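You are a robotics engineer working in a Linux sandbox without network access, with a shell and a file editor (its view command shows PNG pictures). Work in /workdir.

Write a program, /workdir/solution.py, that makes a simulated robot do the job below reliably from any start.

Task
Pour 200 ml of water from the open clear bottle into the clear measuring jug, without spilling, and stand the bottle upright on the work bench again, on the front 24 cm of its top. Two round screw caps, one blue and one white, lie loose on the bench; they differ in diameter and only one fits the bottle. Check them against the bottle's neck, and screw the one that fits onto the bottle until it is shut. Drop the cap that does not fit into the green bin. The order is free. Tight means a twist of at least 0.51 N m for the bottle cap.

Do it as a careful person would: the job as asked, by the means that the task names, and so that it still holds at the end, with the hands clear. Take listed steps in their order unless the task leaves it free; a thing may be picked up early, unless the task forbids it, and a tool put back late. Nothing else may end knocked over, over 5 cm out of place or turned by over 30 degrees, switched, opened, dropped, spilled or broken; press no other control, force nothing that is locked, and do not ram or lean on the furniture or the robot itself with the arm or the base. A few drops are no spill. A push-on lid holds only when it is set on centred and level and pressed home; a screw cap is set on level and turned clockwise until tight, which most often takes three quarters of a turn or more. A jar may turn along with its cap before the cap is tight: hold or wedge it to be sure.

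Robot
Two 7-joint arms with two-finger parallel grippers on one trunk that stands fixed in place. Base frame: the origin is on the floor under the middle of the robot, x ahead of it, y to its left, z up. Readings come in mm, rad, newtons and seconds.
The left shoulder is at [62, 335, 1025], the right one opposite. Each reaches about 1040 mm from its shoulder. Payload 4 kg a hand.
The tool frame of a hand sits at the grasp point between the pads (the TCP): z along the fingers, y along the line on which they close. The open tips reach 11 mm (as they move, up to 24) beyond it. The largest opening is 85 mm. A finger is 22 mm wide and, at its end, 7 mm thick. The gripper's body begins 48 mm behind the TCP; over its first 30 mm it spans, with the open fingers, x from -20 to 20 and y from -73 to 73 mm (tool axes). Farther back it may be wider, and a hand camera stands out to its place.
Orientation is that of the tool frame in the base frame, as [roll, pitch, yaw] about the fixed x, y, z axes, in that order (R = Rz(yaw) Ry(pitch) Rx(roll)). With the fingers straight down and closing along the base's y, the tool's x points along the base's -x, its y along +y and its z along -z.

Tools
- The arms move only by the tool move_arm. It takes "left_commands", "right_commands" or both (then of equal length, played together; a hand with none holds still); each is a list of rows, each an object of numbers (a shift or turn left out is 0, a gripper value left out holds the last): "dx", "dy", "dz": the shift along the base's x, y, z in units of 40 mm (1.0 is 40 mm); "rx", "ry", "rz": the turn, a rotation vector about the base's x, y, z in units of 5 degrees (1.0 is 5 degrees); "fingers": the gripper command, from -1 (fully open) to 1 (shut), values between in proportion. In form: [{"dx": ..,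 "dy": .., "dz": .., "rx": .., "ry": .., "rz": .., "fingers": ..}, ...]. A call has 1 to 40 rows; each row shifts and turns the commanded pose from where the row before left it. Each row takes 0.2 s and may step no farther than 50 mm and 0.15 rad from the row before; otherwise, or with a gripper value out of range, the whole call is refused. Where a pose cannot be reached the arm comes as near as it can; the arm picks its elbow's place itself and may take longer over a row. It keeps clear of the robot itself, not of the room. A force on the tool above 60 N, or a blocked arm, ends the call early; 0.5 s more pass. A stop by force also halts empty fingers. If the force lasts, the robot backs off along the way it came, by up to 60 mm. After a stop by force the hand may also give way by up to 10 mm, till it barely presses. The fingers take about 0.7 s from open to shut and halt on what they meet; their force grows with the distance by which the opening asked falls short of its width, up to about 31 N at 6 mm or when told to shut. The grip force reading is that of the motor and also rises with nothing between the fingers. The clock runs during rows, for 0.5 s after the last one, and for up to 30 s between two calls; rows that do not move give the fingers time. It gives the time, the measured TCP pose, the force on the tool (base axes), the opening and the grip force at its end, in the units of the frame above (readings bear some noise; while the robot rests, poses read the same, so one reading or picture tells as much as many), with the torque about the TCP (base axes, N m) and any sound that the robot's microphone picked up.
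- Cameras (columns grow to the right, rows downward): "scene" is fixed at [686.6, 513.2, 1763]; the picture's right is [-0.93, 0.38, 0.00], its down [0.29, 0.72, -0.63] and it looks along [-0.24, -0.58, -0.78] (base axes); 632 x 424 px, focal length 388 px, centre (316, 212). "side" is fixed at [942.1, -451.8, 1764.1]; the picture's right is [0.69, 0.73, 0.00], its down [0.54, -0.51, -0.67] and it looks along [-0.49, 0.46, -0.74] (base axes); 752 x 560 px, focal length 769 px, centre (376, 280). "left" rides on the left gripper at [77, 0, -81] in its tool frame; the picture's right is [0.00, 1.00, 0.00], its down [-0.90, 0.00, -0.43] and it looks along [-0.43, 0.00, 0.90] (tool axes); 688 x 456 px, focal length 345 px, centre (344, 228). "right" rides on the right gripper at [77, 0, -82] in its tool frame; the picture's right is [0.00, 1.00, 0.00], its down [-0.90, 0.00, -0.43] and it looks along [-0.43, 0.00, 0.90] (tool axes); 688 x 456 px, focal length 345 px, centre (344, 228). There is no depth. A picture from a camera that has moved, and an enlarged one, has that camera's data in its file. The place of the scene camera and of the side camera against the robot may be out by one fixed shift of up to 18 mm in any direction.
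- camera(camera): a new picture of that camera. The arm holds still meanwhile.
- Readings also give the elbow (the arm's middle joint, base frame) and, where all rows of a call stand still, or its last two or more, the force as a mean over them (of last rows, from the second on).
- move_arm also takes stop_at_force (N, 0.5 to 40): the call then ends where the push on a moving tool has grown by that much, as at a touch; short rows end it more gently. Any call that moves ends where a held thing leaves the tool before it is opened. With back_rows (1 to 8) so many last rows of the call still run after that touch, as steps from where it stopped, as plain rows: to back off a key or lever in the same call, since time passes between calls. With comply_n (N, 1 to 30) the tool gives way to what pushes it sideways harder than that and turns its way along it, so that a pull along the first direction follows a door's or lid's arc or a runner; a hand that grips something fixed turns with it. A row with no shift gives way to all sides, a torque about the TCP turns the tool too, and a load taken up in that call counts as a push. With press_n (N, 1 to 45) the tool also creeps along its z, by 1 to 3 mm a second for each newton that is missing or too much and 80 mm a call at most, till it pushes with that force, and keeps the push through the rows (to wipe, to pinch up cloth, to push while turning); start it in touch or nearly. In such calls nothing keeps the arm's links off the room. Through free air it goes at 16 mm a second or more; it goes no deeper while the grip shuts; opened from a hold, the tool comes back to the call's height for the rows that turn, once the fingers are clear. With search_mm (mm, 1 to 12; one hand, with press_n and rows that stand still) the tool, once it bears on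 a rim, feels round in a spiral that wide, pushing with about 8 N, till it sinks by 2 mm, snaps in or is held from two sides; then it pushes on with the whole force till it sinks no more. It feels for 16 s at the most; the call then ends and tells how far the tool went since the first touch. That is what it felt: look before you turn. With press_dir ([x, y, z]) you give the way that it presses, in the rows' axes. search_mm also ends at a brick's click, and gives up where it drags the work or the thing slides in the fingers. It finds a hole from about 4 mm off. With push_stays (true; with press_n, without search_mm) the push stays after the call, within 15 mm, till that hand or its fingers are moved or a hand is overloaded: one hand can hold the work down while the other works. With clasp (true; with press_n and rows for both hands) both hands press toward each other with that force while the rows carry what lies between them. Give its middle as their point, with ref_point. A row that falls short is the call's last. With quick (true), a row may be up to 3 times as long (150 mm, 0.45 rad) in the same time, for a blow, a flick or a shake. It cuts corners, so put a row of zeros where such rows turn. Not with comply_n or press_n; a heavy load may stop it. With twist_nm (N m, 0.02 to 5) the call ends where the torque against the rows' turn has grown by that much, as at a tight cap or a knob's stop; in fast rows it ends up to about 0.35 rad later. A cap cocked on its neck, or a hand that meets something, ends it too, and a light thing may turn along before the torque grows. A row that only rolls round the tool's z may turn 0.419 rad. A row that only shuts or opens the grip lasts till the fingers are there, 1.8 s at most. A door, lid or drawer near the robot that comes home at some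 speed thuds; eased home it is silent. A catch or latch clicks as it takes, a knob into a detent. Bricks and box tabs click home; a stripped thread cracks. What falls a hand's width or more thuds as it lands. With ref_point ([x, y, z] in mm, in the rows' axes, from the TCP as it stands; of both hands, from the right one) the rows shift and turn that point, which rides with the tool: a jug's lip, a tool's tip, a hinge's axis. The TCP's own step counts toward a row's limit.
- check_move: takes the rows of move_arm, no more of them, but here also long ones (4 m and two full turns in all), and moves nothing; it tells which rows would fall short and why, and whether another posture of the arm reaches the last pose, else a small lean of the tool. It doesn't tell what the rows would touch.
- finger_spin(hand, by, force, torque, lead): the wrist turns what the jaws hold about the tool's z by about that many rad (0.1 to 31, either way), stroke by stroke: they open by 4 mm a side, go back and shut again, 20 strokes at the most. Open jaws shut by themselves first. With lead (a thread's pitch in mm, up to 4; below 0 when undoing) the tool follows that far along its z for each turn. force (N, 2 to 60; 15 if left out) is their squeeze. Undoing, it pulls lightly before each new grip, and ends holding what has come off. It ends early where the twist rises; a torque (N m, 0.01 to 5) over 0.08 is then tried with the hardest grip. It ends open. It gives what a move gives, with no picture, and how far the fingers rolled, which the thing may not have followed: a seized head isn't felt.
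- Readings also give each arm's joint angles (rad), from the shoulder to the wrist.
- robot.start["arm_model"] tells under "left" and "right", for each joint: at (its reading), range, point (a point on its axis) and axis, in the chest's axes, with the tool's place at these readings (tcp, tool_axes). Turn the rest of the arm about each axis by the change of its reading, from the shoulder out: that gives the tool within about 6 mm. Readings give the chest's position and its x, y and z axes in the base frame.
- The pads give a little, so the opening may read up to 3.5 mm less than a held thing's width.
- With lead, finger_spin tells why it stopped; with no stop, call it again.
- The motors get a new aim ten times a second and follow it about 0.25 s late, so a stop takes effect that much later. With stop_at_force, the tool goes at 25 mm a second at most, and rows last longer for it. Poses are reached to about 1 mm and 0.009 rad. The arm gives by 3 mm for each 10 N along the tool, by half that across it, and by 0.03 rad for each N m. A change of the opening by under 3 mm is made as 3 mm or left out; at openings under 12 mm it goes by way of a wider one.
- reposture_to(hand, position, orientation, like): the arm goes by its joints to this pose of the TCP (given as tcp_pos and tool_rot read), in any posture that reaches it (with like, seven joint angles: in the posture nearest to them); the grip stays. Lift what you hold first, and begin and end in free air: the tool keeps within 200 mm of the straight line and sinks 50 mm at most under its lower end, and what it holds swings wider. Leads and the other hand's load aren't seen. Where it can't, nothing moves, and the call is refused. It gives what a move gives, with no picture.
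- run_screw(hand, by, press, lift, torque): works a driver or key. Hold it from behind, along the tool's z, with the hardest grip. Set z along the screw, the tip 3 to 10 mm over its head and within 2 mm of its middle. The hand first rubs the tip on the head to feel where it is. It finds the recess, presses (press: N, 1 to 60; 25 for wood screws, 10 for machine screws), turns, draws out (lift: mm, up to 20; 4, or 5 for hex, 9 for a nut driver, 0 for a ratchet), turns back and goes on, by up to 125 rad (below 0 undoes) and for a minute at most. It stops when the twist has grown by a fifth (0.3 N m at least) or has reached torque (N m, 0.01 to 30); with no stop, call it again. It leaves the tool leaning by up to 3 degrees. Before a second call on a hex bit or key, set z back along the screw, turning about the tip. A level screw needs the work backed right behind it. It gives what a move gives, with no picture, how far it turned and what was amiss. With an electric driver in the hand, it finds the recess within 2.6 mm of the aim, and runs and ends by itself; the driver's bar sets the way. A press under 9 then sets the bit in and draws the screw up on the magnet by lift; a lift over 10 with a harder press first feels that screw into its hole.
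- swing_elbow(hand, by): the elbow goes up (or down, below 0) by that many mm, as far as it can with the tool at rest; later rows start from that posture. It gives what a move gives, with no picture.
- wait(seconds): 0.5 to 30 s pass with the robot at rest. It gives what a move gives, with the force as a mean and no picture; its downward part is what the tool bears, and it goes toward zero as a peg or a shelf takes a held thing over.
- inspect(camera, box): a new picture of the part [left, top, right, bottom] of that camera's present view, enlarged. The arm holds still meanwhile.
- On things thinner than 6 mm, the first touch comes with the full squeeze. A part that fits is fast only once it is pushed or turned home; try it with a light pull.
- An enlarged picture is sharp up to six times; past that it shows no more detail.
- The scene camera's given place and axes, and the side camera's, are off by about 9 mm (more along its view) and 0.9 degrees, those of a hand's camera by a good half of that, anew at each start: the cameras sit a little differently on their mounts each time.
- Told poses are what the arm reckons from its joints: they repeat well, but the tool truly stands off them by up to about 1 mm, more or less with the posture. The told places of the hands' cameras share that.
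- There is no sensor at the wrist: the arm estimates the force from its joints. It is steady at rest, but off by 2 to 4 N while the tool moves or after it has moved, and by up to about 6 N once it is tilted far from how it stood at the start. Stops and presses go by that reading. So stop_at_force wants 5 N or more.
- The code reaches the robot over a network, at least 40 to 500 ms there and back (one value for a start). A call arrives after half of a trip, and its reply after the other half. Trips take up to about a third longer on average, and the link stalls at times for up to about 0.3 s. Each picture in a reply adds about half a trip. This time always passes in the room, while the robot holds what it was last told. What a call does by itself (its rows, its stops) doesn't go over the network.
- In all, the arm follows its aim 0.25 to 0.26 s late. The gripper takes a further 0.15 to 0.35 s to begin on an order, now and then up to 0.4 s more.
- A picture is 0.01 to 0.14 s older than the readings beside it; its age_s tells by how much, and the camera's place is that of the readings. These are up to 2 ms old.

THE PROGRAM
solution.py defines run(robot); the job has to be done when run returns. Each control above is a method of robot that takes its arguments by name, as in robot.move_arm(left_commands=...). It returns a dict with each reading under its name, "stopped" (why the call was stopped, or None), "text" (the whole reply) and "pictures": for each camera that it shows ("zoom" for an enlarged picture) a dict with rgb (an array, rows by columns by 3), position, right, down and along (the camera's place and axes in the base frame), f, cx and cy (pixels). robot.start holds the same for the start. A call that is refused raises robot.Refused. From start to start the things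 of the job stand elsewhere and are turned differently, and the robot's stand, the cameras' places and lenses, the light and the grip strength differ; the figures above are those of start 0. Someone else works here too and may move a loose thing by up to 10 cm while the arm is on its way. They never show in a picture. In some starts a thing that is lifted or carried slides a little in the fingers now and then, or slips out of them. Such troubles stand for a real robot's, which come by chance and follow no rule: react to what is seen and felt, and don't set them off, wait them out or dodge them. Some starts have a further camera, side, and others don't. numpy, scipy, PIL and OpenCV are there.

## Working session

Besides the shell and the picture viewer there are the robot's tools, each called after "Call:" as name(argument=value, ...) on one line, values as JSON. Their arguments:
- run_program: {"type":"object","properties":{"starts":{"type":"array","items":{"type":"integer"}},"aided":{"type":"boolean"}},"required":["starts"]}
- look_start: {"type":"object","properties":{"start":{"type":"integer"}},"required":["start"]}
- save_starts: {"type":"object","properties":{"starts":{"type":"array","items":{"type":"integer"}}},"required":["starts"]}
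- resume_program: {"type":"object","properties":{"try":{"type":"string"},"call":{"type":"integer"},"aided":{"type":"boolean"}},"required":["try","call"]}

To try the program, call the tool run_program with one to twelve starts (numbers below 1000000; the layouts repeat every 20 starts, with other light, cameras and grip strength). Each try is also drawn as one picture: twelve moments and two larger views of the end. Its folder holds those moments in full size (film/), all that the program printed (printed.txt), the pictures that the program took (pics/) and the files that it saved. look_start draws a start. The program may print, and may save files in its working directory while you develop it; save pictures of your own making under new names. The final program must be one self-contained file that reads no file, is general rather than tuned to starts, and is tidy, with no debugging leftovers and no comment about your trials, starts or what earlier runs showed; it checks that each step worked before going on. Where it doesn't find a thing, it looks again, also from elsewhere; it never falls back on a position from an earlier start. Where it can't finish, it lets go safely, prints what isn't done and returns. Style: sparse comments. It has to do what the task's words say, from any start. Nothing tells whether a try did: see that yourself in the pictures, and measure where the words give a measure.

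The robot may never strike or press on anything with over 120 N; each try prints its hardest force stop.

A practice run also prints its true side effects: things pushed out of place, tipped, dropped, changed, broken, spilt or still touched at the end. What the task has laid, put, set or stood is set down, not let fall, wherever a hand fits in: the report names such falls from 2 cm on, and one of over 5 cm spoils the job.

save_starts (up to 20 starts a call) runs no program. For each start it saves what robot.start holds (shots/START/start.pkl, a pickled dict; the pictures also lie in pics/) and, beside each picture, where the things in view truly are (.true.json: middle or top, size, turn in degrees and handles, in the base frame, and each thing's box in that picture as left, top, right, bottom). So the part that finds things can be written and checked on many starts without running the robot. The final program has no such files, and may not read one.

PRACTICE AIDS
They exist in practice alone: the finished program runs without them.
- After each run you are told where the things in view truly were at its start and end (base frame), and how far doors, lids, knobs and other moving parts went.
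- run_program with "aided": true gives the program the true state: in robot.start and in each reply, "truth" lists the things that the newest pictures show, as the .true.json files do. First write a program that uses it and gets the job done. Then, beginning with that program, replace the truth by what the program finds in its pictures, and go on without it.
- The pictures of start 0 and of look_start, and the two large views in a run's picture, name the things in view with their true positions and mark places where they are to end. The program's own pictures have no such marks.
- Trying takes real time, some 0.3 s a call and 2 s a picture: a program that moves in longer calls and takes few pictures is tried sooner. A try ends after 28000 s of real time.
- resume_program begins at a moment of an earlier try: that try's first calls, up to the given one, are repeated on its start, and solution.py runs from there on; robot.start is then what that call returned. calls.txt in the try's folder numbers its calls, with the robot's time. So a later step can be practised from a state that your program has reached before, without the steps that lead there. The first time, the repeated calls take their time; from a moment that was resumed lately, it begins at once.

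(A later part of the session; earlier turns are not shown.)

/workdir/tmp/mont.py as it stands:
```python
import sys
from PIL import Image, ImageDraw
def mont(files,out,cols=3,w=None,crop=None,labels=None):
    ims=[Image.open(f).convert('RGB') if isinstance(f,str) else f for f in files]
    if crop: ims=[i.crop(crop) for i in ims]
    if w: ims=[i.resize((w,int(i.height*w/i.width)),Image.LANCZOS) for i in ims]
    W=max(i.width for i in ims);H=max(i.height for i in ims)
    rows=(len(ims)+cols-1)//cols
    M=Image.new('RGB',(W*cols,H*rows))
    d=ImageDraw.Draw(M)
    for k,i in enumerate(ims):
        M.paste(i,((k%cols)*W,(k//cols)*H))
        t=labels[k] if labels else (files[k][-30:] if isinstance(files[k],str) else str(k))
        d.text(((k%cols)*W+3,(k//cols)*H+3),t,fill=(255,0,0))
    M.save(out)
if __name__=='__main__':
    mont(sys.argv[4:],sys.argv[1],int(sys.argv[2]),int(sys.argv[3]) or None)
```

Call:
run_program(starts=[3000,3021,3042,3063,3084,3105,3126,3147,3168,3189])

```text
start 3000: the program ran to its end; ended at 538 s after 294 calls; force stops 0; side effects: none; picture: runs/027_start3000/film.png
truly, at the start (base frame, mm): water bottle middle [589.0, -1.0, 979.0], turned 41.0 degrees; measuring jug middle [587.0, -279.0, 952.0], turned -86.0 degrees; bench front edge top [500.0, -100.0, 880.0], turned 180.0 degrees; canister cap middle [480.0, -80.0, 888.0], turned 180.0 degrees; passed bin middle [657.0, 162.0, 910.0], turned 44.0 degrees; bottle cap middle [480.0, 120.0, 888.0], turned 180.0 degrees; green start button middle [695.0, -210.0, 961.0], slid to -0.0 (shut 0.0, open 4.0)
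truly, at the end (base frame, mm): water bottle middle [486.0, 302.0, 979.0], turned 21.0 degrees; measuring jug middle [546.0, -224.0, 952.0], turned -85.0 degrees; bench front edge top [500.0, -100.0, 880.0], turned 180.0 degrees; canister cap middle [656.0, 161.0, 892.0], turned 73.0 degrees; passed bin middle [657.0, 162.0, 910.0], turned 44.0 degrees; bottle cap middle [486.0, 302.0, 1073.0], turned -55.0 degrees; tester power switch middle [697.0, -390.0, 966.0], turned to 0.0 degrees (shut 0.0, open 90.0); green start button middle [695.0, -210.0, 961.0], slid to -0.0 (shut 0.0, open 4.0); rework bin middle [730.0, 335.0, 910.0], turned 180.0 degrees; test probes middle [842.0, -297.0, 960.0], slid to -0.0 (shut 0.0, open 3.0)
truly, parts that move: green start button slides from 0 (shut) to 4 (open) mm: -0 at the start, -0 to -0 on the way, -0 at the end; yellow read button slides from 0 (shut) to 4 (open) mm: -0 at the start, -0 to -0 on the way, -0 at the end; tester power switch turns from 0 (shut) to 90 (open) degrees: 0 at the start, 0 to 0 on the way, 0 at the end; tester lid turns from 0 (shut) to 100 (open) degrees: 100 at the start, 100 to 100 on the way, 100 at the end; test probes slides from 0 (shut) to 3 (open) mm: -0 at the start, -0 to -0 on the way, -0 at the end
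The collar of the neck is 41 mm wide: the blue cap (41 mm) fits, the white cap (48 mm) does not.
Trouble: the jug is not seen where it was.
Poured 209 ml.
The job is done.

start 3021: the program ran to its end; ended at 413 s after 241 calls; force stops 0; side effects: none; picture: runs/027_start3021/film.png
truly, at the start (base frame, mm): water bottle middle [642.0, -76.0, 979.0], turned 180.0 degrees; measuring jug middle [614.0, -323.0, 952.0], turned 165.0 degrees; bench front edge top [550.0, -150.0, 880.0], turned 180.0 degrees; canister cap middle [530.0, -130.0, 888.0], turned 180.0 degrees; passed bin middle [780.0, 150.0, 910.0], turned 180.0 degrees; bottle cap middle [530.0, 70.0, 888.0], turned 180.0 degrees
truly, at the end (base frame, mm): water bottle middle [535.0, 263.0, 979.0], turned 122.0 degrees; measuring jug middle [614.0, -323.0, 952.0], turned 165.0 degrees; bench front edge top [550.0, -150.0, 880.0], turned 180.0 degrees; canister cap middle [790.0, 144.0, 892.0], turned 110.0 degrees; passed bin middle [780.0, 150.0, 910.0], turned 180.0 degrees; bottle cap middle [535.0, 263.0, 1073.0], turned -55.0 degrees; tester power switch middle [747.0, -440.0, 966.0], turned to 0.0 degrees (shut 0.0, open 90.0); green start button middle [745.0, -260.0, 961.0], slid to -0.0 (shut 0.0, open 4.0)
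truly, parts that move: yellow read button slides from 0 (shut) to 4 (open) mm: -0 at the start, -0 to -0 on the way, -0 at the end; green start button slides from 0 (shut) to 4 (open) mm: -0 at the start, -0 to -0 on the way, -0 at the end; tester power switch turns from 0 (shut) to 90 (open) degrees: 0 at the start, 0 to 0 on the way, 0 at the end; tester lid turns from 0 (shut) to 100 (open) degrees: 100 at the start, 100 to 100 on the way, 100 at the end; test probes slides from 0 (shut) to 3 (open) mm: -0 at the start, -0 to -0 on the way, -0 at the end
The collar of the neck is 41 mm wide: the blue cap (41 mm) fits, the white cap (48 mm) does not.
Poured 204 ml.
The job is done.

start 3042: the program ran to its end; ended at 405 s after 243 calls; force stops 0; side effects: none; picture: runs/027_start3042/film.png
truly, at the start (base frame, mm): water bottle middle [585.0, 54.0, 979.0], turned 40.0 degrees; measuring jug middle [558.0, -213.0, 952.0], turned 11.0 degrees; bench front edge top [500.0, -100.0, 880.0], turned 180.0 degrees; canister cap middle [480.0, -80.0, 888.0], turned 180.0 degrees; passed bin middle [730.0, 200.0, 910.0], turned 180.0 degrees; bottle cap middle [480.0, 120.0, 888.0], turned 180.0 degrees
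truly, at the end (base frame, mm): water bottle middle [487.0, 301.0, 979.0], turned 22.0 degrees; measuring jug middle [558.0, -213.0, 952.0], turned 11.0 degrees; bench front edge top [500.0, -100.0, 880.0], turned 180.0 degrees; canister cap middle [753.0, 198.0, 892.0], turned 109.0 degrees; passed bin middle [730.0, 200.0, 910.0], turned 180.0 degrees; bottle cap middle [487.0, 301.0, 1074.0], turned -59.0 degrees; tester power switch middle [697.0, -390.0, 966.0], turned to 0.0 degrees (shut 0.0, open 90.0); green start button middle [695.0, -210.0, 961.0], slid to -0.0 (shut 0.0, open 4.0); rework bin middle [730.0, 335.0, 910.0], turned 180.0 degrees; test probes middle [842.0, -297.0, 960.0], slid to -0.0 (shut 0.0, open 3.0)
truly, parts that move: yellow read button slides from 0 (shut) to 4 (open) mm: -0 at the start, -0 to -0 on the way, -0 at the end; green start button slides from 0 (shut) to 4 (open) mm: -0 at the start, -0 to -0 on the way, -0 at the end; tester power switch turns from 0 (shut) to 90 (open) degrees: 0 at the start, 0 to 0 on the way, 0 at the end; tester lid turns from 0 (shut) to 100 (open) degrees: 100 at the start, 100 to 100 on the way, 100 at the end; test probes slides from 0 (shut) to 3 (open) mm: -0 at the start, -0 to -0 on the way, -0 at the end
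The collar of the neck is 42 mm wide: the blue cap (41 mm) fits, the white cap (48 mm) does not.
Poured 200 ml.
The job is done.

start 3063: the program ran to its end; ended at 386 s after 240 calls; force stops 0; side effects: none; picture: runs/027_start3063/film.png
truly, at the start (base frame, mm): water bottle middle [492.0, 12.0, 979.0], turned 112.0 degrees; measuring jug middle [540.0, -243.0, 952.0], turned 63.0 degrees; bench front edge top [500.0, -100.0, 880.0], turned 180.0 degrees; canister cap middle [480.0, -80.0, 888.0], turned 180.0 degrees; passed bin middle [680.0, 139.0, 910.0], turned -153.0 degrees; bottle cap middle [480.0, 120.0, 888.0], turned 180.0 degrees
truly, at the end (base frame, mm): water bottle middle [487.0, 301.0, 979.0], turned 110.0 degrees; measuring jug middle [540.0, -243.0, 952.0], turned 63.0 degrees; bench front edge top [500.0, -100.0, 880.0], turned 180.0 degrees; canister cap middle [662.0, 128.0, 892.0], turned 177.0 degrees; passed bin middle [680.0, 139.0, 910.0], turned -153.0 degrees; bottle cap middle [487.0, 301.0, 1073.0], turned -52.0 degrees; tester power switch middle [697.0, -390.0, 966.0], turned to 0.0 degrees (shut 0.0, open 90.0); green start button middle [695.0, -210.0, 961.0], slid to -0.0 (shut 0.0, open 4.0); rework bin middle [730.0, 335.0, 910.0], turned 180.0 degrees; test probes middle [842.0, -297.0, 960.0], slid to -0.0 (shut 0.0, open 3.0)
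truly, parts that move: yellow read button slides from 0 (shut) to 4 (open) mm: -0 at the start, -0 to -0 on the way, -0 at the end; green start button slides from 0 (shut) to 4 (open) mm: -0 at the start, -0 to -0 on the way, -0 at the end; tester power switch turns from 0 (shut) to 90 (open) degrees: 0 at the start, 0 to 0 on the way, 0 at the end; tester lid turns from 0 (shut) to 100 (open) degrees: 100 at the start, 100 to 100 on the way, 100 at the end; test probes slides from 0 (shut) to 3 (open) mm: -0 at the start, -0 to -0 on the way, -0 at the end
The collar of the neck is 42 mm wide: the blue cap (41 mm) fits, the white cap (48 mm) does not.
Poured 198 ml.
The job is done.

start 3084: the program ran to its end; ended at 457 s after 241 calls; force stops 0; side effects: none; picture: runs/027_start3084/film.png
truly, at the start (base frame, mm): water bottle middle [569.0, -88.0, 979.0], turned -80.0 degrees; measuring jug middle [581.0, -302.0, 952.0], turned -74.0 degrees; bench front edge top [500.0, -100.0, 880.0], turned -180.0 degrees; canister cap middle [480.0, -80.0, 888.0], turned -180.0 degrees; passed bin middle [693.0, 186.0, 910.0], turned 176.0 degrees; bottle cap middle [480.0, 120.0, 888.0], turned -180.0 degrees
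truly, at the end (base frame, mm): water bottle middle [488.0, 300.0, 979.0], turned -99.0 degrees; measuring jug middle [581.0, -302.0, 952.0], turned -74.0 degrees; bench front edge top [500.0, -100.0, 880.0], turned -180.0 degrees; canister cap middle [667.0, 178.0, 892.0], turned -118.0 degrees; passed bin middle [693.0, 186.0, 910.0], turned 176.0 degrees; bottle cap middle [488.0, 300.0, 1074.0], turned -61.0 degrees; tester power switch middle [697.0, -390.0, 966.0], turned to 0.0 degrees (shut 0.0, open 90.0); green start button middle [695.0, -210.0, 961.0], slid to -0.0 (shut 0.0, open 4.0); rework bin middle [730.0, 335.0, 910.0], turned -180.0 degrees; test probes middle [842.0, -297.0, 960.0], slid to -0.0 (shut 0.0, open 3.0)
truly, parts that move: yellow read button slides from 0 (shut) to 4 (open) mm: -0 at the start, -0 to -0 on the way, -0 at the end; green start button slides from 0 (shut) to 4 (open) mm: -0 at the start, -0 to -0 on the way, -0 at the end; tester power switch turns from 0 (shut) to 90 (open) degrees: 0 at the start, 0 to 0 on the way, 0 at the end; tester lid turns from 0 (shut) to 100 (open) degrees: 100 at the start, 100 to 100 on the way, 100 at the end; test probes slides from 0 (shut) to 3 (open) mm: -0 at the start, -0 to -0 on the way, -0 at the end
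The collar of the neck is 41 mm wide: the blue cap (41 mm) fits, the white cap (48 mm) does not.
Poured 203 ml.
The job is done.

start 3105: the program ran to its end; ended at 412 s after 239 calls; force stops 0; side effects: none; picture: runs/027_start3105/film.png
truly, at the start (base frame, mm): water bottle middle [600.0, -8.0, 979.0], turned -122.0 degrees; measuring jug middle [589.0, -228.0, 952.0], turned 88.0 degrees; bench front edge top [500.0, -50.0, 880.0], turned 180.0 degrees; canister cap middle [480.0, -30.0, 888.0], turned 180.0 degrees; passed bin middle [731.0, 215.0, 910.0], turned -150.0 degrees; bottle cap middle [480.0, 170.0, 888.0], turned 180.0 degrees; green start button middle [695.0, -160.0, 961.0], slid to -0.0 (shut 0.0, open 4.0)
truly, at the end (base frame, mm): water bottle middle [484.0, 341.0, 979.0], turned -131.0 degrees; measuring jug middle [589.0, -228.0, 952.0], turned 88.0 degrees; bench front edge top [500.0, -50.0, 880.0], turned 180.0 degrees; canister cap middle [754.0, 224.0, 892.0], turned 166.0 degrees; passed bin middle [731.0, 215.0, 910.0], turned -150.0 degrees; bottle cap middle [484.0, 341.0, 1073.0], turned -52.0 degrees; tester power switch middle [697.0, -340.0, 966.0], turned to 0.0 degrees (shut 0.0, open 90.0); green start button middle [695.0, -160.0, 961.0], slid to -0.0 (shut 0.0, open 4.0); rework bin middle [730.0, 385.0, 910.0], turned 180.0 degrees
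truly, parts that move: green start button slides from 0 (shut) to 4 (open) mm: -0 at the start, -0 to -0 on the way, -0 at the end; yellow read button slides from 0 (shut) to 4 (open) mm: -0 at the start, -0 to -0 on the way, -0 at the end; tester power switch turns from 0 (shut) to 90 (open) degrees: 0 at the start, 0 to 0 on the way, 0 at the end; tester lid turns from 0 (shut) to 100 (open) degrees: 100 at the start, 100 to 100 on the way, 100 at the end; test probes slides from 0 (shut) to 3 (open) mm: -0 at the start, -0 to -0 on the way, -0 at the end
The collar of the neck is 42 mm wide: the blue cap (41 mm) fits, the white cap (48 mm) does not.
Poured 204 ml.
The job is done.

start 3126: the program ran to its end; ended at 476 s after 233 calls; force stops 0; side effects: none; picture: runs/027_start3126/film.png
truly, at the start (base frame, mm): water bottle middle [584.0, -74.0, 979.0], turned 177.0 degrees; measuring jug middle [559.0, -263.0, 952.0], turned 95.0 degrees; bench front edge top [500.0, -100.0, 880.0], turned 180.0 degrees; canister cap middle [480.0, -80.0, 888.0], turned 180.0 degrees; passed bin middle [703.0, 172.0, 910.0], turned 35.0 degrees; bottle cap middle [480.0, 120.0, 888.0], turned 180.0 degrees
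truly, at the end (base frame, mm): water bottle middle [486.0, 300.0, 979.0], turned 159.0 degrees; measuring jug middle [559.0, -263.0, 952.0], turned 95.0 degrees; bench front edge top [500.0, -100.0, 880.0], turned 180.0 degrees; canister cap middle [726.0, 183.0, 892.0], turned 168.0 degrees; passed bin middle [703.0, 172.0, 910.0], turned 35.0 degrees; bottle cap middle [486.0, 300.0, 1073.0], turned -51.0 degrees; tester power switch middle [697.0, -390.0, 966.0], turned to 0.0 degrees (shut 0.0, open 90.0); green start button middle [695.0, -210.0, 961.0], slid to -0.0 (shut 0.0, open 4.0); rework bin middle [730.0, 335.0, 910.0], turned 180.0 degrees; test probes middle [842.0, -297.0, 960.0], slid to -0.0 (shut 0.0, open 3.0)
truly, parts that move: yellow read button slides from 0 (shut) to 4 (open) mm: -0 at the start, -0 to -0 on the way, -0 at the end; green start button slides from 0 (shut) to 4 (open) mm: -0 at the start, -0 to -0 on the way, -0 at the end; tester power switch turns from 0 (shut) to 90 (open) degrees: 0 at the start, 0 to 0 on the way, 0 at the end; tester lid turns from 0 (shut) to 100 (open) degrees: 100 at the start, 100 to 100 on the way, 100 at the end; test probes slides from 0 (shut) to 3 (open) mm: -0 at the start, -0 to -0 on the way, -0 at the end
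The collar of the neck is 42 mm wide: the blue cap (41 mm) fits, the white cap (48 mm) does not.
Poured 205 ml.
The job is done.

start 3147: the program ran to its end; ended at 398 s after 249 calls; force stops 0; side effects: none; picture: runs/027_start3147/film.png
truly, at the start (base frame, mm): water bottle middle [603.0, 61.0, 979.0], turned -133.0 degrees; measuring jug middle [545.0, -200.0, 952.0], turned 180.0 degrees; bench front edge top [500.0, -100.0, 880.0], turned 180.0 degrees; canister cap middle [480.0, -80.0, 888.0], turned 180.0 degrees; passed bin middle [730.0, 200.0, 910.0], turned 180.0 degrees; bottle cap middle [480.0, 120.0, 888.0], turned 180.0 degrees; green start button middle [695.0, -210.0, 961.0], slid to -0.0 (shut 0.0, open 4.0)
truly, at the end (base frame, mm): water bottle middle [486.0, 300.0, 979.0], turned -159.0 degrees; measuring jug middle [545.0, -200.0, 952.0], turned 180.0 degrees; bench front edge top [500.0, -100.0, 880.0], turned 180.0 degrees; canister cap middle [751.0, 198.0, 892.0], turned 47.0 degrees; passed bin middle [730.0, 200.0, 910.0], turned 180.0 degrees; bottle cap middle [486.0, 300.0, 1074.0], turned -61.0 degrees; tester power switch middle [697.0, -390.0, 966.0], turned to 0.0 degrees (shut 0.0, open 90.0); green start button middle [695.0, -210.0, 961.0], slid to -0.0 (shut 0.0, open 4.0); rework bin middle [730.0, 335.0, 910.0], turned 180.0 degrees; test probes middle [842.0, -297.0, 960.0], slid to -0.0 (shut 0.0, open 3.0)
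truly, parts that move: green start button slides from 0 (shut) to 4 (open) mm: -0 at the start, -0 to -0 on the way, -0 at the end; yellow read button slides from 0 (shut) to 4 (open) mm: -0 at the start, -0 to -0 on the way, -0 at the end; tester power switch turns from 0 (shut) to 90 (open) degrees: 0 at the start, 0 to 0 on the way, 0 at the end; tester lid turns from 0 (shut) to 100 (open) degrees: 100 at the start, 100 to 100 on the way, 100 at the end; test probes slides from 0 (shut) to 3 (open) mm: -0 at the start, -0 to -0 on the way, -0 at the end
The collar of the neck is 42 mm wide: the blue cap (41 mm) fits, the white cap (48 mm) does not.
Poured 202 ml.
The job is done.

start 3168: the program ran to its end; ended at 395 s after 245 calls; force stops 0; side effects: none; picture: runs/027_start3168/film.png
truly, at the start (base frame, mm): water bottle middle [557.0, -32.0, 979.0], turned -93.0 degrees; measuring jug middle [580.0, -299.0, 952.0], turned 61.0 degrees; bench front edge top [500.0, -150.0, 880.0], turned 180.0 degrees; canister cap middle [480.0, -130.0, 888.0], turned 180.0 degrees; passed bin middle [691.0, 106.0, 910.0], turned 79.0 degrees; bottle cap middle [480.0, 70.0, 888.0], turned 180.0 degrees
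truly, at the end (base frame, mm): water bottle middle [485.0, 263.0, 979.0], turned -103.0 degrees; measuring jug middle [580.0, -299.0, 952.0], turned 61.0 degrees; bench front edge top [500.0, -150.0, 880.0], turned 180.0 degrees; canister cap middle [688.0, 106.0, 892.0], turned 179.0 degrees; passed bin middle [691.0, 106.0, 910.0], turned 79.0 degrees; bottle cap middle [485.0, 263.0, 1073.0], turned -53.0 degrees; tester power switch middle [697.0, -440.0, 966.0], turned to 0.0 degrees (shut 0.0, open 90.0); green start button middle [695.0, -260.0, 961.0], slid to -0.0 (shut 0.0, open 4.0)
truly, parts that move: yellow read button slides from 0 (shut) to 4 (open) mm: -0 at the start, -0 to -0 on the way, -0 at the end; green start button slides from 0 (shut) to 4 (open) mm: -0 at the start, -0 to -0 on the way, -0 at the end; tester power switch turns from 0 (shut) to 90 (open) degrees: 0 at the start, 0 to 0 on the way, 0 at the end; tester lid turns from 0 (shut) to 100 (open) degrees: 100 at the start, 100 to 100 on the way, 100 at the end; test probes slides from 0 (shut) to 3 (open) mm: -0 at the start, -0 to -0 on the way, -0 at the end
The collar of the neck is 41 mm wide: the blue cap (41 mm) fits, the white cap (48 mm) does not.
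Poured 200 ml.
The job is done.

start 3189: the program ran to its end; ended at 511 s after 314 calls; force stops 0; side effects: none; picture: runs/027_start3189/film.png
truly, at the start (base frame, mm): water bottle middle [621.0, -65.0, 979.0], turned 66.0 degrees; measuring jug middle [578.0, -277.0, 952.0], turned 171.0 degrees; bench front edge top [550.0, -100.0, 880.0], turned 180.0 degrees; canister cap middle [530.0, -80.0, 888.0], turned 180.0 degrees; passed bin middle [684.0, 149.0, 910.0], turned -86.0 degrees; bottle cap middle [530.0, 120.0, 888.0], turned 180.0 degrees
truly, at the end (base frame, mm): water bottle middle [539.0, 337.0, 979.0], turned 52.0 degrees; measuring jug middle [578.0, -277.0, 952.0], turned 171.0 degrees; bench front edge top [550.0, -100.0, 880.0], turned 180.0 degrees; canister cap middle [680.0, 150.0, 892.0], turned -43.0 degrees; passed bin middle [684.0, 149.0, 910.0], turned -86.0 degrees; bottle cap middle [539.0, 337.0, 1074.0], turned -50.0 degrees; tester power switch middle [747.0, -390.0, 966.0], turned to 0.0 degrees (shut 0.0, open 90.0)
truly, parts that move: yellow read button slides from 0 (shut) to 4 (open) mm: -0 at the start, -0 to -0 on the way, -0 at the end; green start button slides from 0 (shut) to 4 (open) mm: -0 at the start, -0 to -0 on the way, -0 at the end; tester power switch turns from 0 (shut) to 90 (open) degrees: 0 at the start, 0 to 0 on the way, 0 at the end; tester lid turns from 0 (shut) to 100 (open) degrees: 100 at the start, 100 to 100 on the way, 100 at the end
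The collar of the neck is 42 mm wide: the blue cap (41 mm) fits, the white cap (48 mm) does not.
Poured 198 ml.
Trouble: the white cap has slipped out of the hand.
The job is done.
```

```bash
cd /workdir/tmp && python3 chk.py 027 3000:546,-224,-85 && python3 - <<'E'
import glob
from PIL import Image
from mont import mont
ims=[]
for r in sorted(glob.glob('/workdir/runs/027_*')):
    a=Image.open(r+'/film.png'); ims.append(a.crop((0,600,640,1000)))
mont(ims,'/workdir/tmp/m2.png',3)
E
grep -c finger_spin /workdir/runs/027_*/calls.txt; cmp /workdir/solution.py /workdir/runs/027_start3000/solution.py && echo same
```

```text
3000 0.41 [ 0.35  0.35 -5.95] 209 ['Trouble: the jug is not seen where it was.', 'Poured 209 ml.', 'The job is done.']
3021 0.47 [  5.85   2.56 -10.85] 206 ['Poured 204 ml.', 'The job is done.']
3042 0.49 [ 1.14 -5.26  1.38] 199 ['Poured 200 ml.', 'The job is done.']
3063 0.64 [ 0.93  2.58 -3.29] 196 ['Poured 198 ml.', 'The job is done.']
3084 0.35 [ 0.1  -4.19 -4.67] 205 ['Poured 203 ml.', 'The job is done.']
3105 0.63 [-5.26 -7.6   5.03] 199 ['Poured 204 ml.', 'The job is done.']
3126 0.54 [ 1.09  5.68 -7.19] 202 ['Poured 205 ml.', 'The job is done.']
3147 0.52 [ 2.   -1.84 -4.03] 199 ['Poured 202 ml.', 'The job is done.']
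3168 0.58 [-1.39  0.17 -6.84] 200 ['Poured 200 ml.', 'The job is done.']
3189 0.65 [-7.83 -0.72 -2.09] 200 ['Poured 198 ml.', 'Trouble: the white cap has slipped out of the hand.', 'The job is done.']
/workdir/runs/027_start3000/calls.txt:2
/workdir/runs/027_start3021/calls.txt:2
/workdir/runs/027_start3042/calls.txt:2
/workdir/runs/027_start3063/calls.txt:2
/workdir/runs/027_start3084/calls.txt:2
/workdir/runs/027_start3105/calls.txt:2
/workdir/runs/027_start3126/calls.txt:2
/workdir/runs/027_start3147/calls.txt:2
/workdir/runs/027_start3168/calls.txt:2
/workdir/runs/027_start3189/calls.txt:2
same
```

View /workdir/tmp/m1.png

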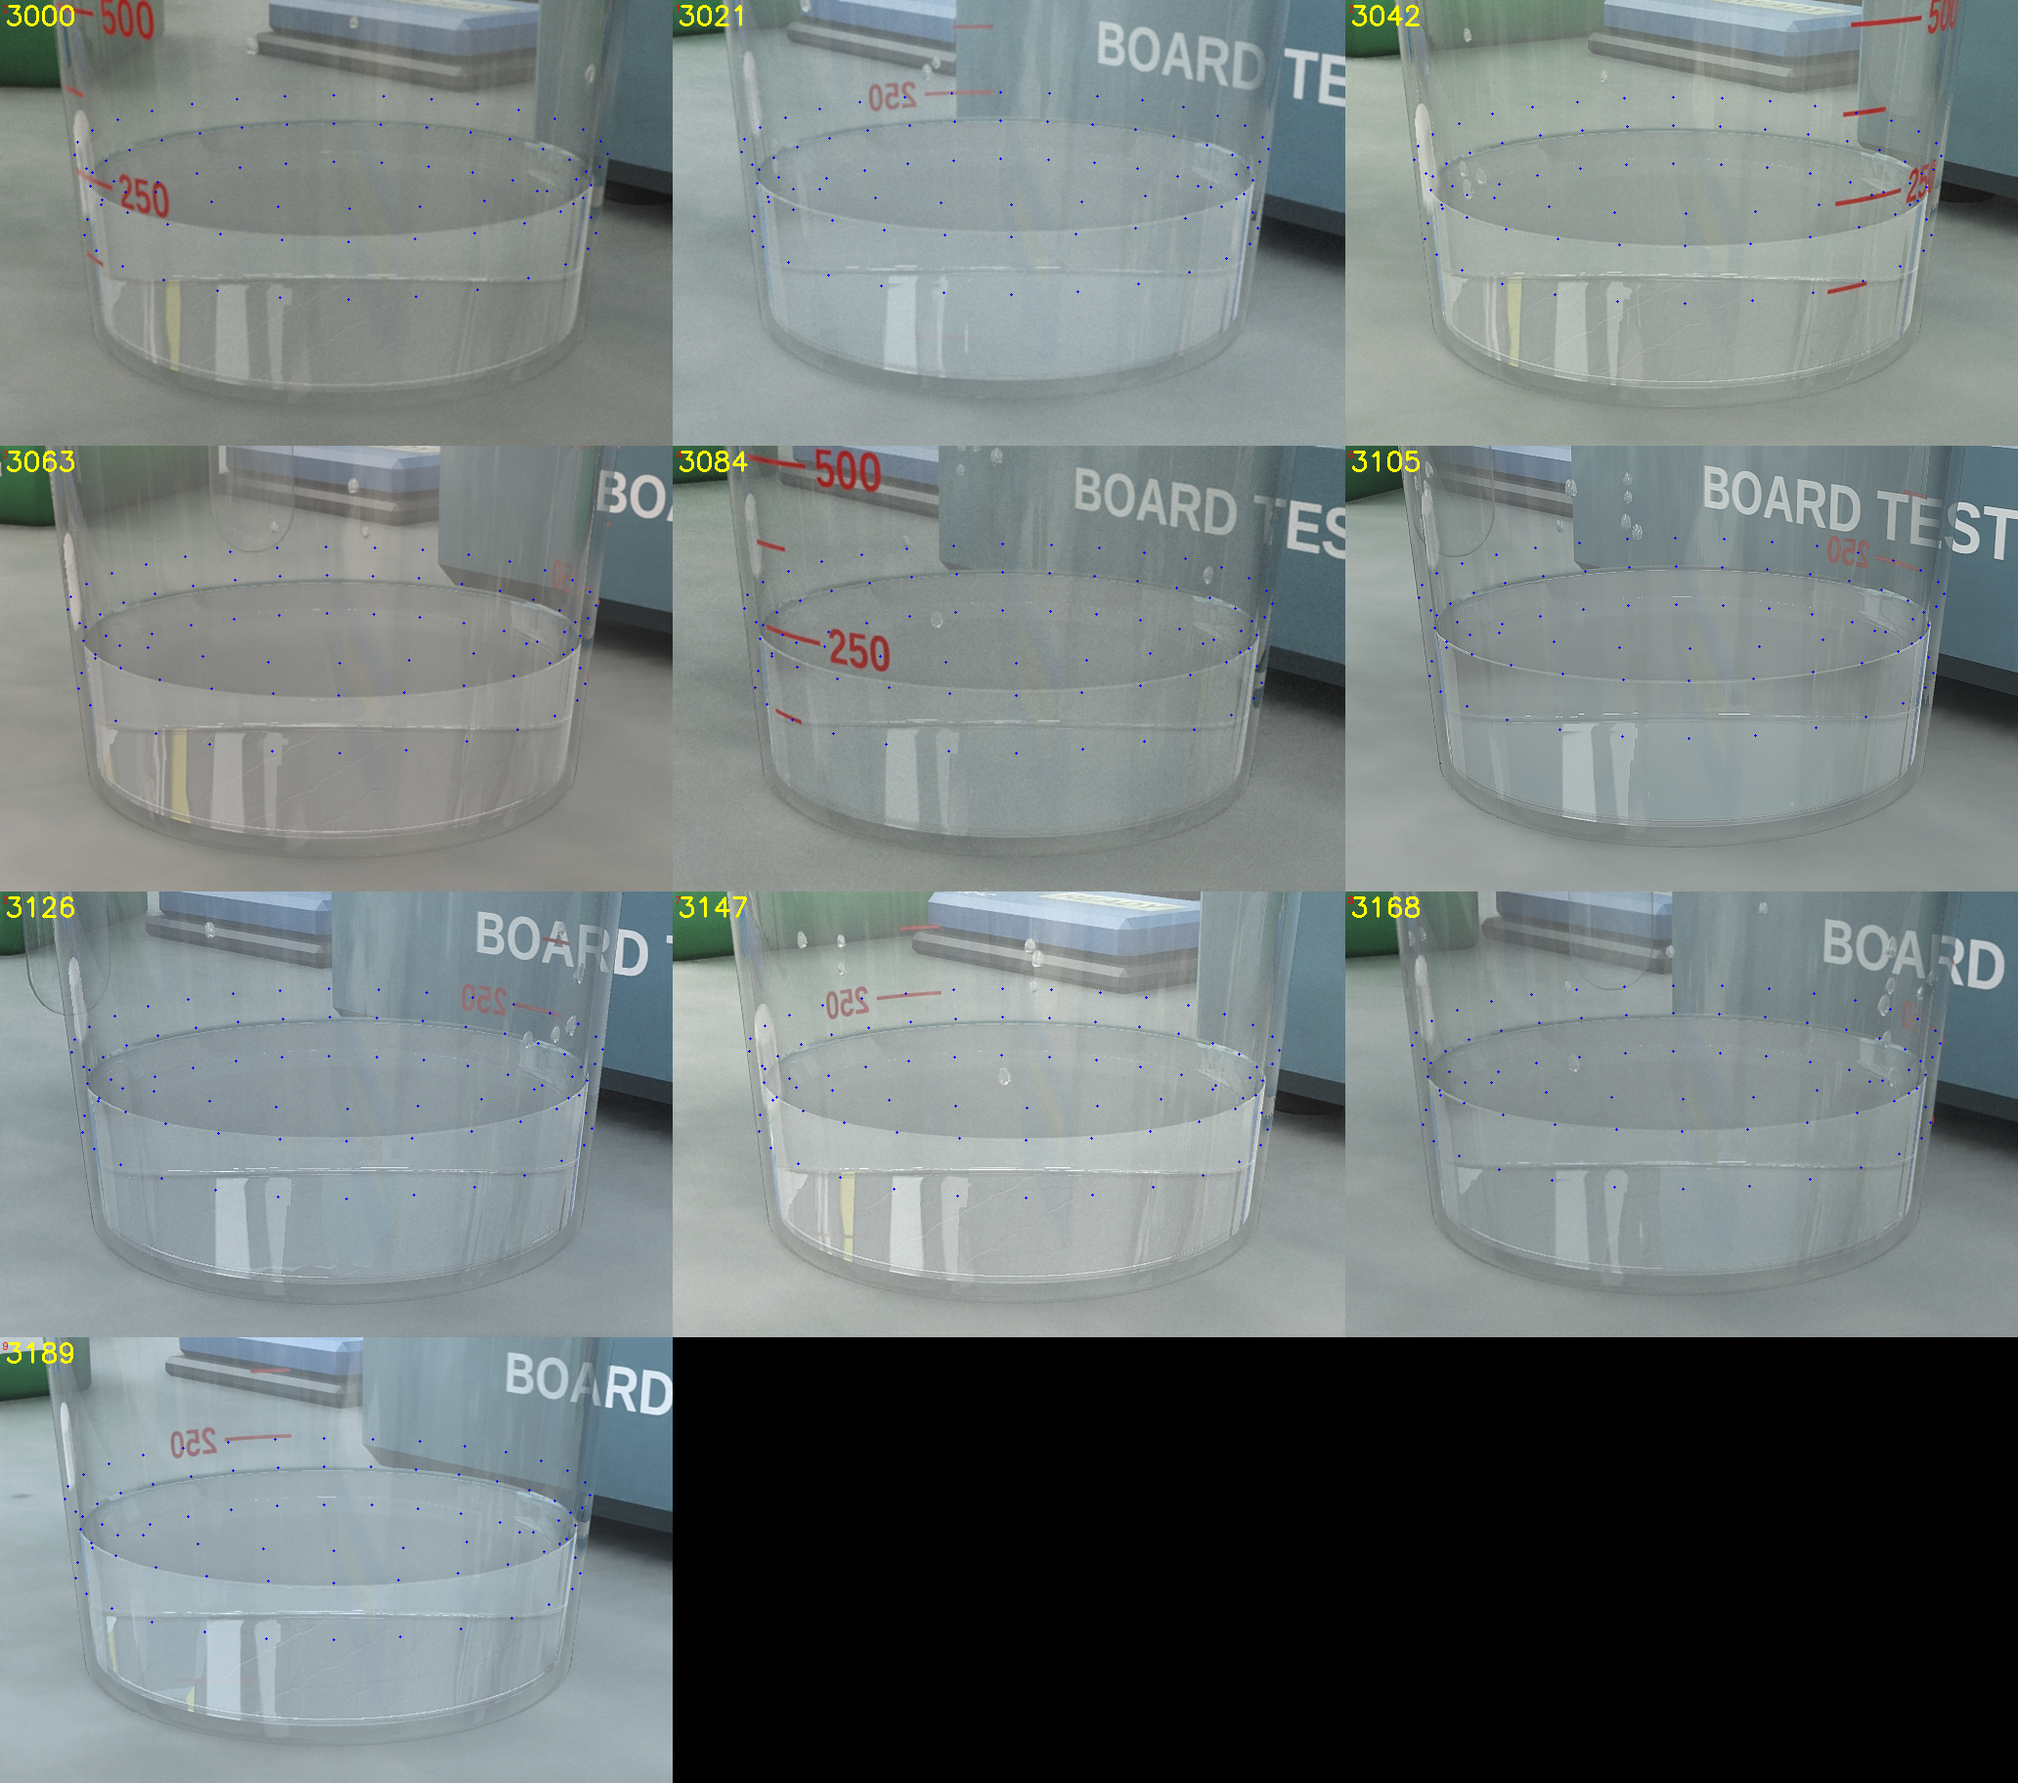

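View /workdir/tmp/m2.png

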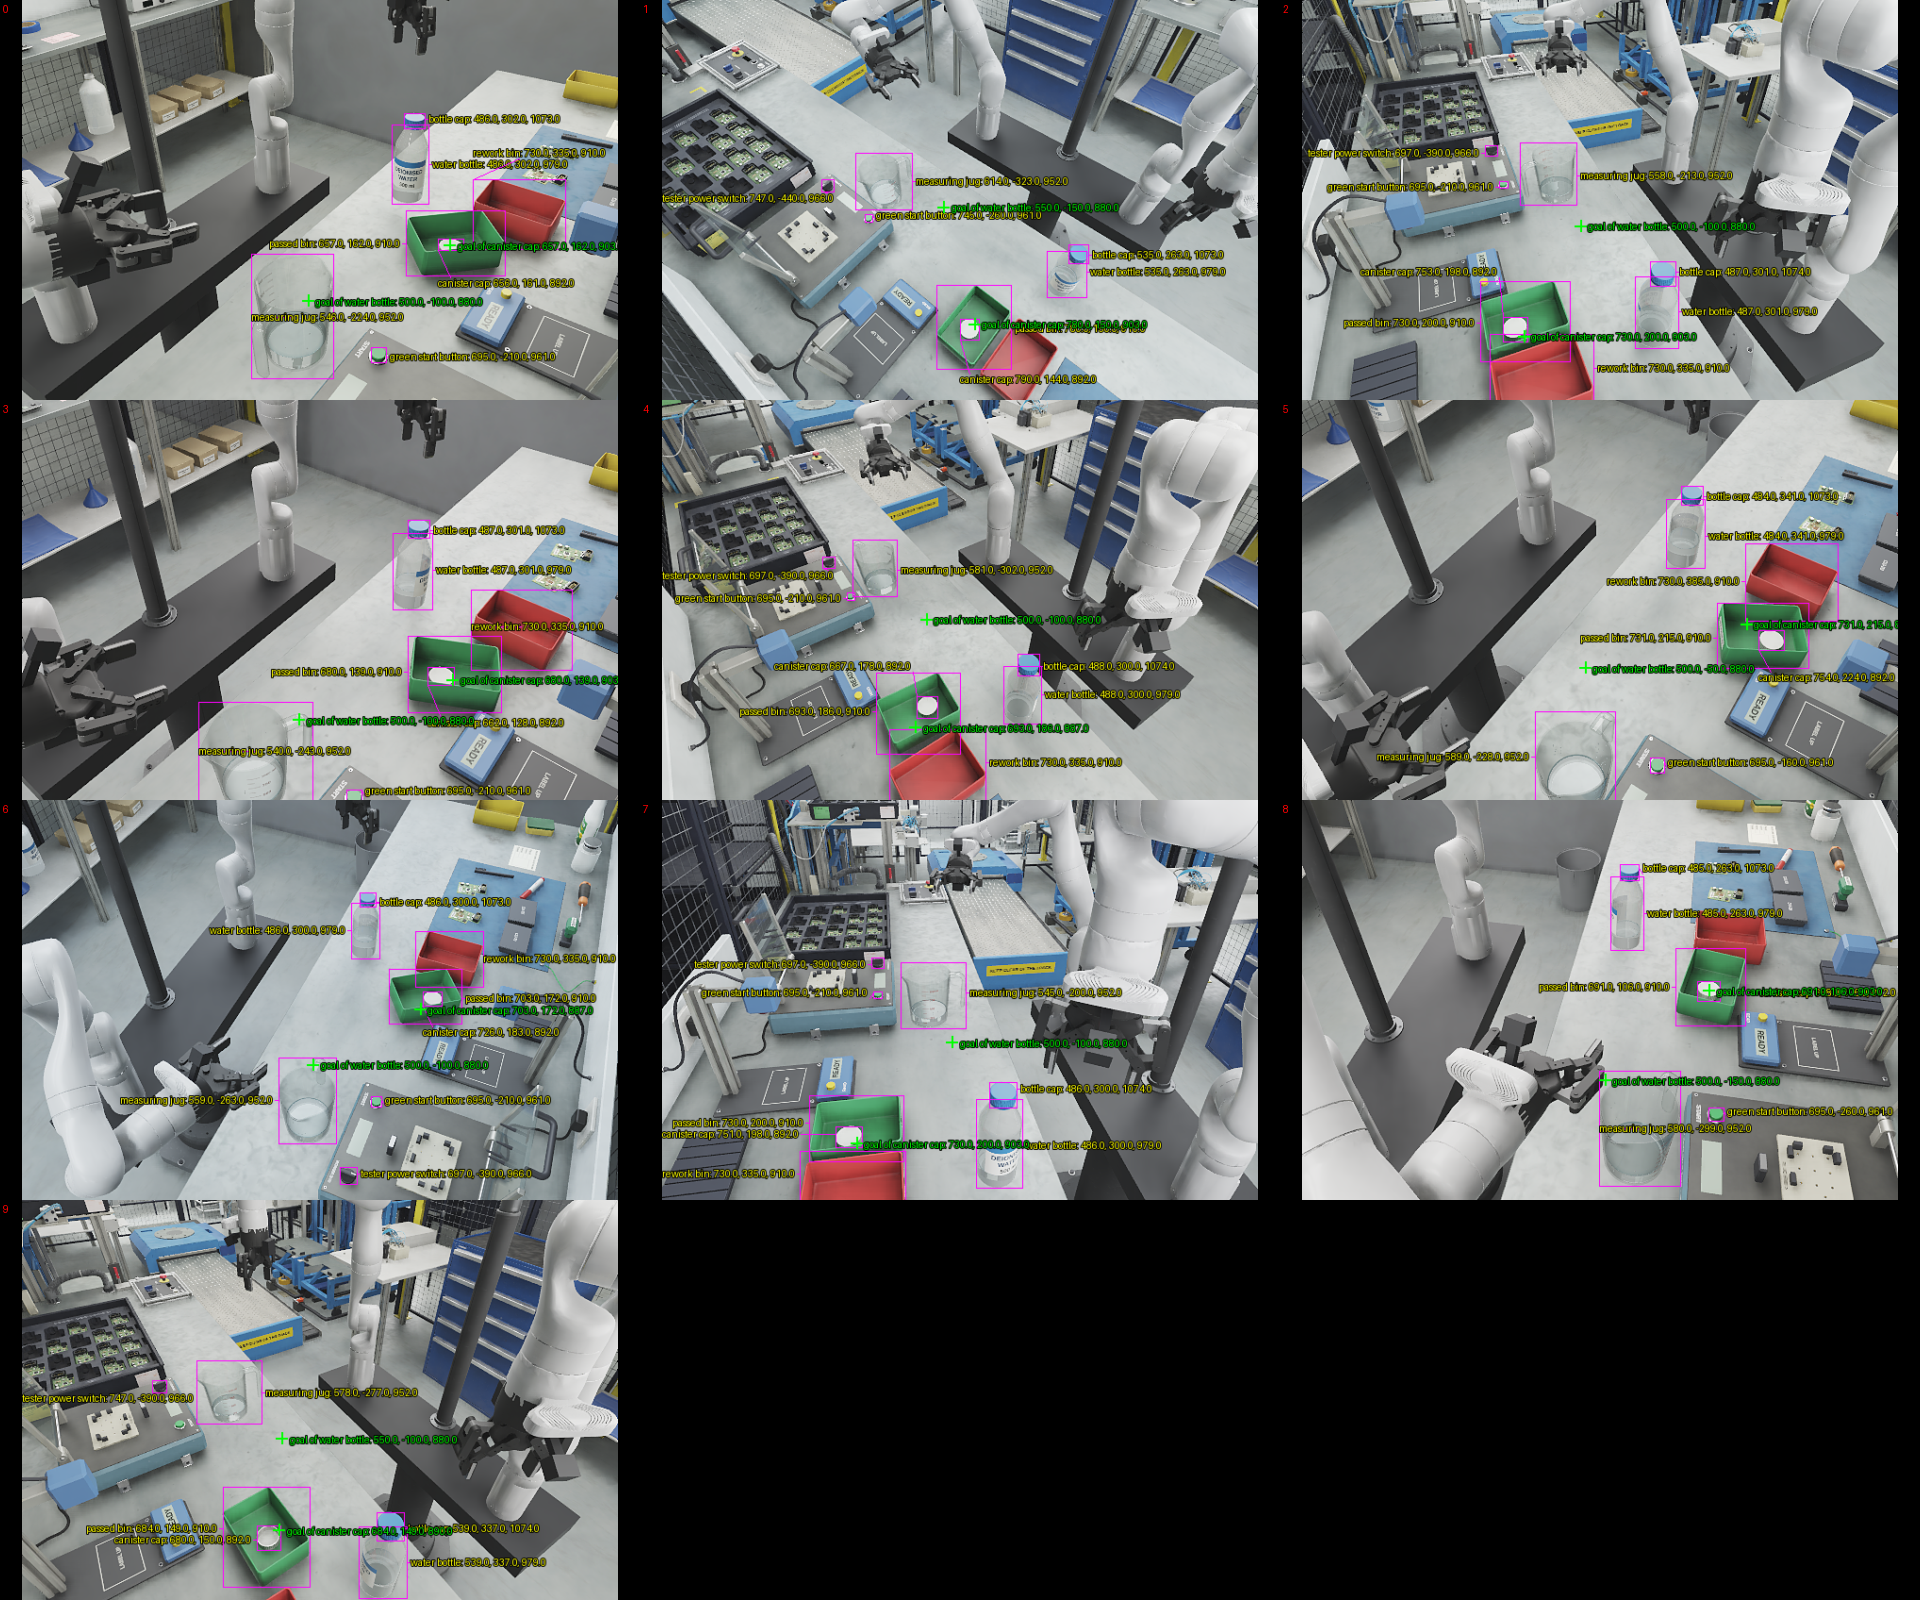

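View /workdir/runs/027_start3189/film.png

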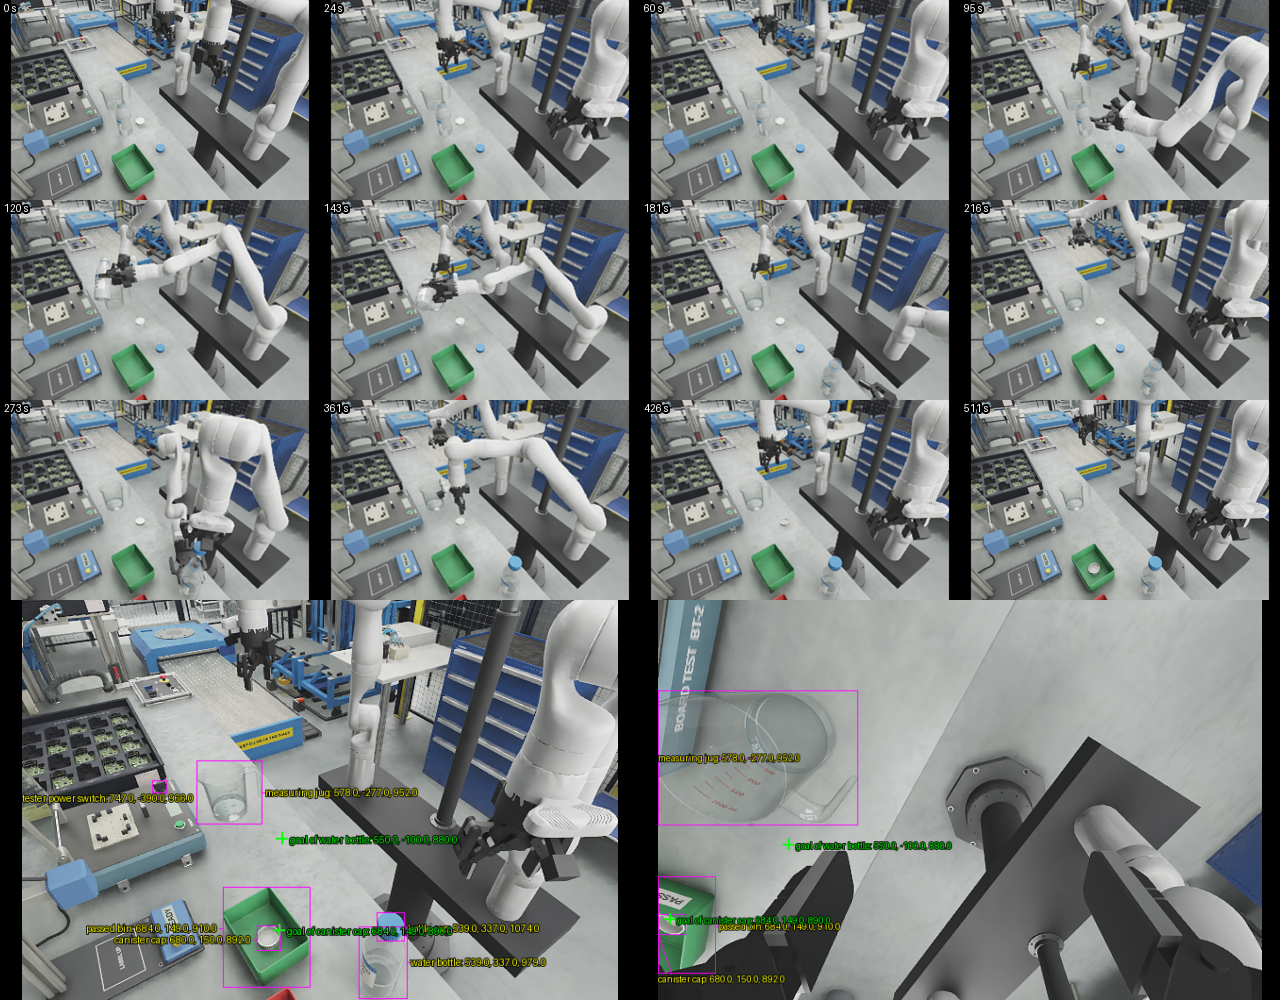

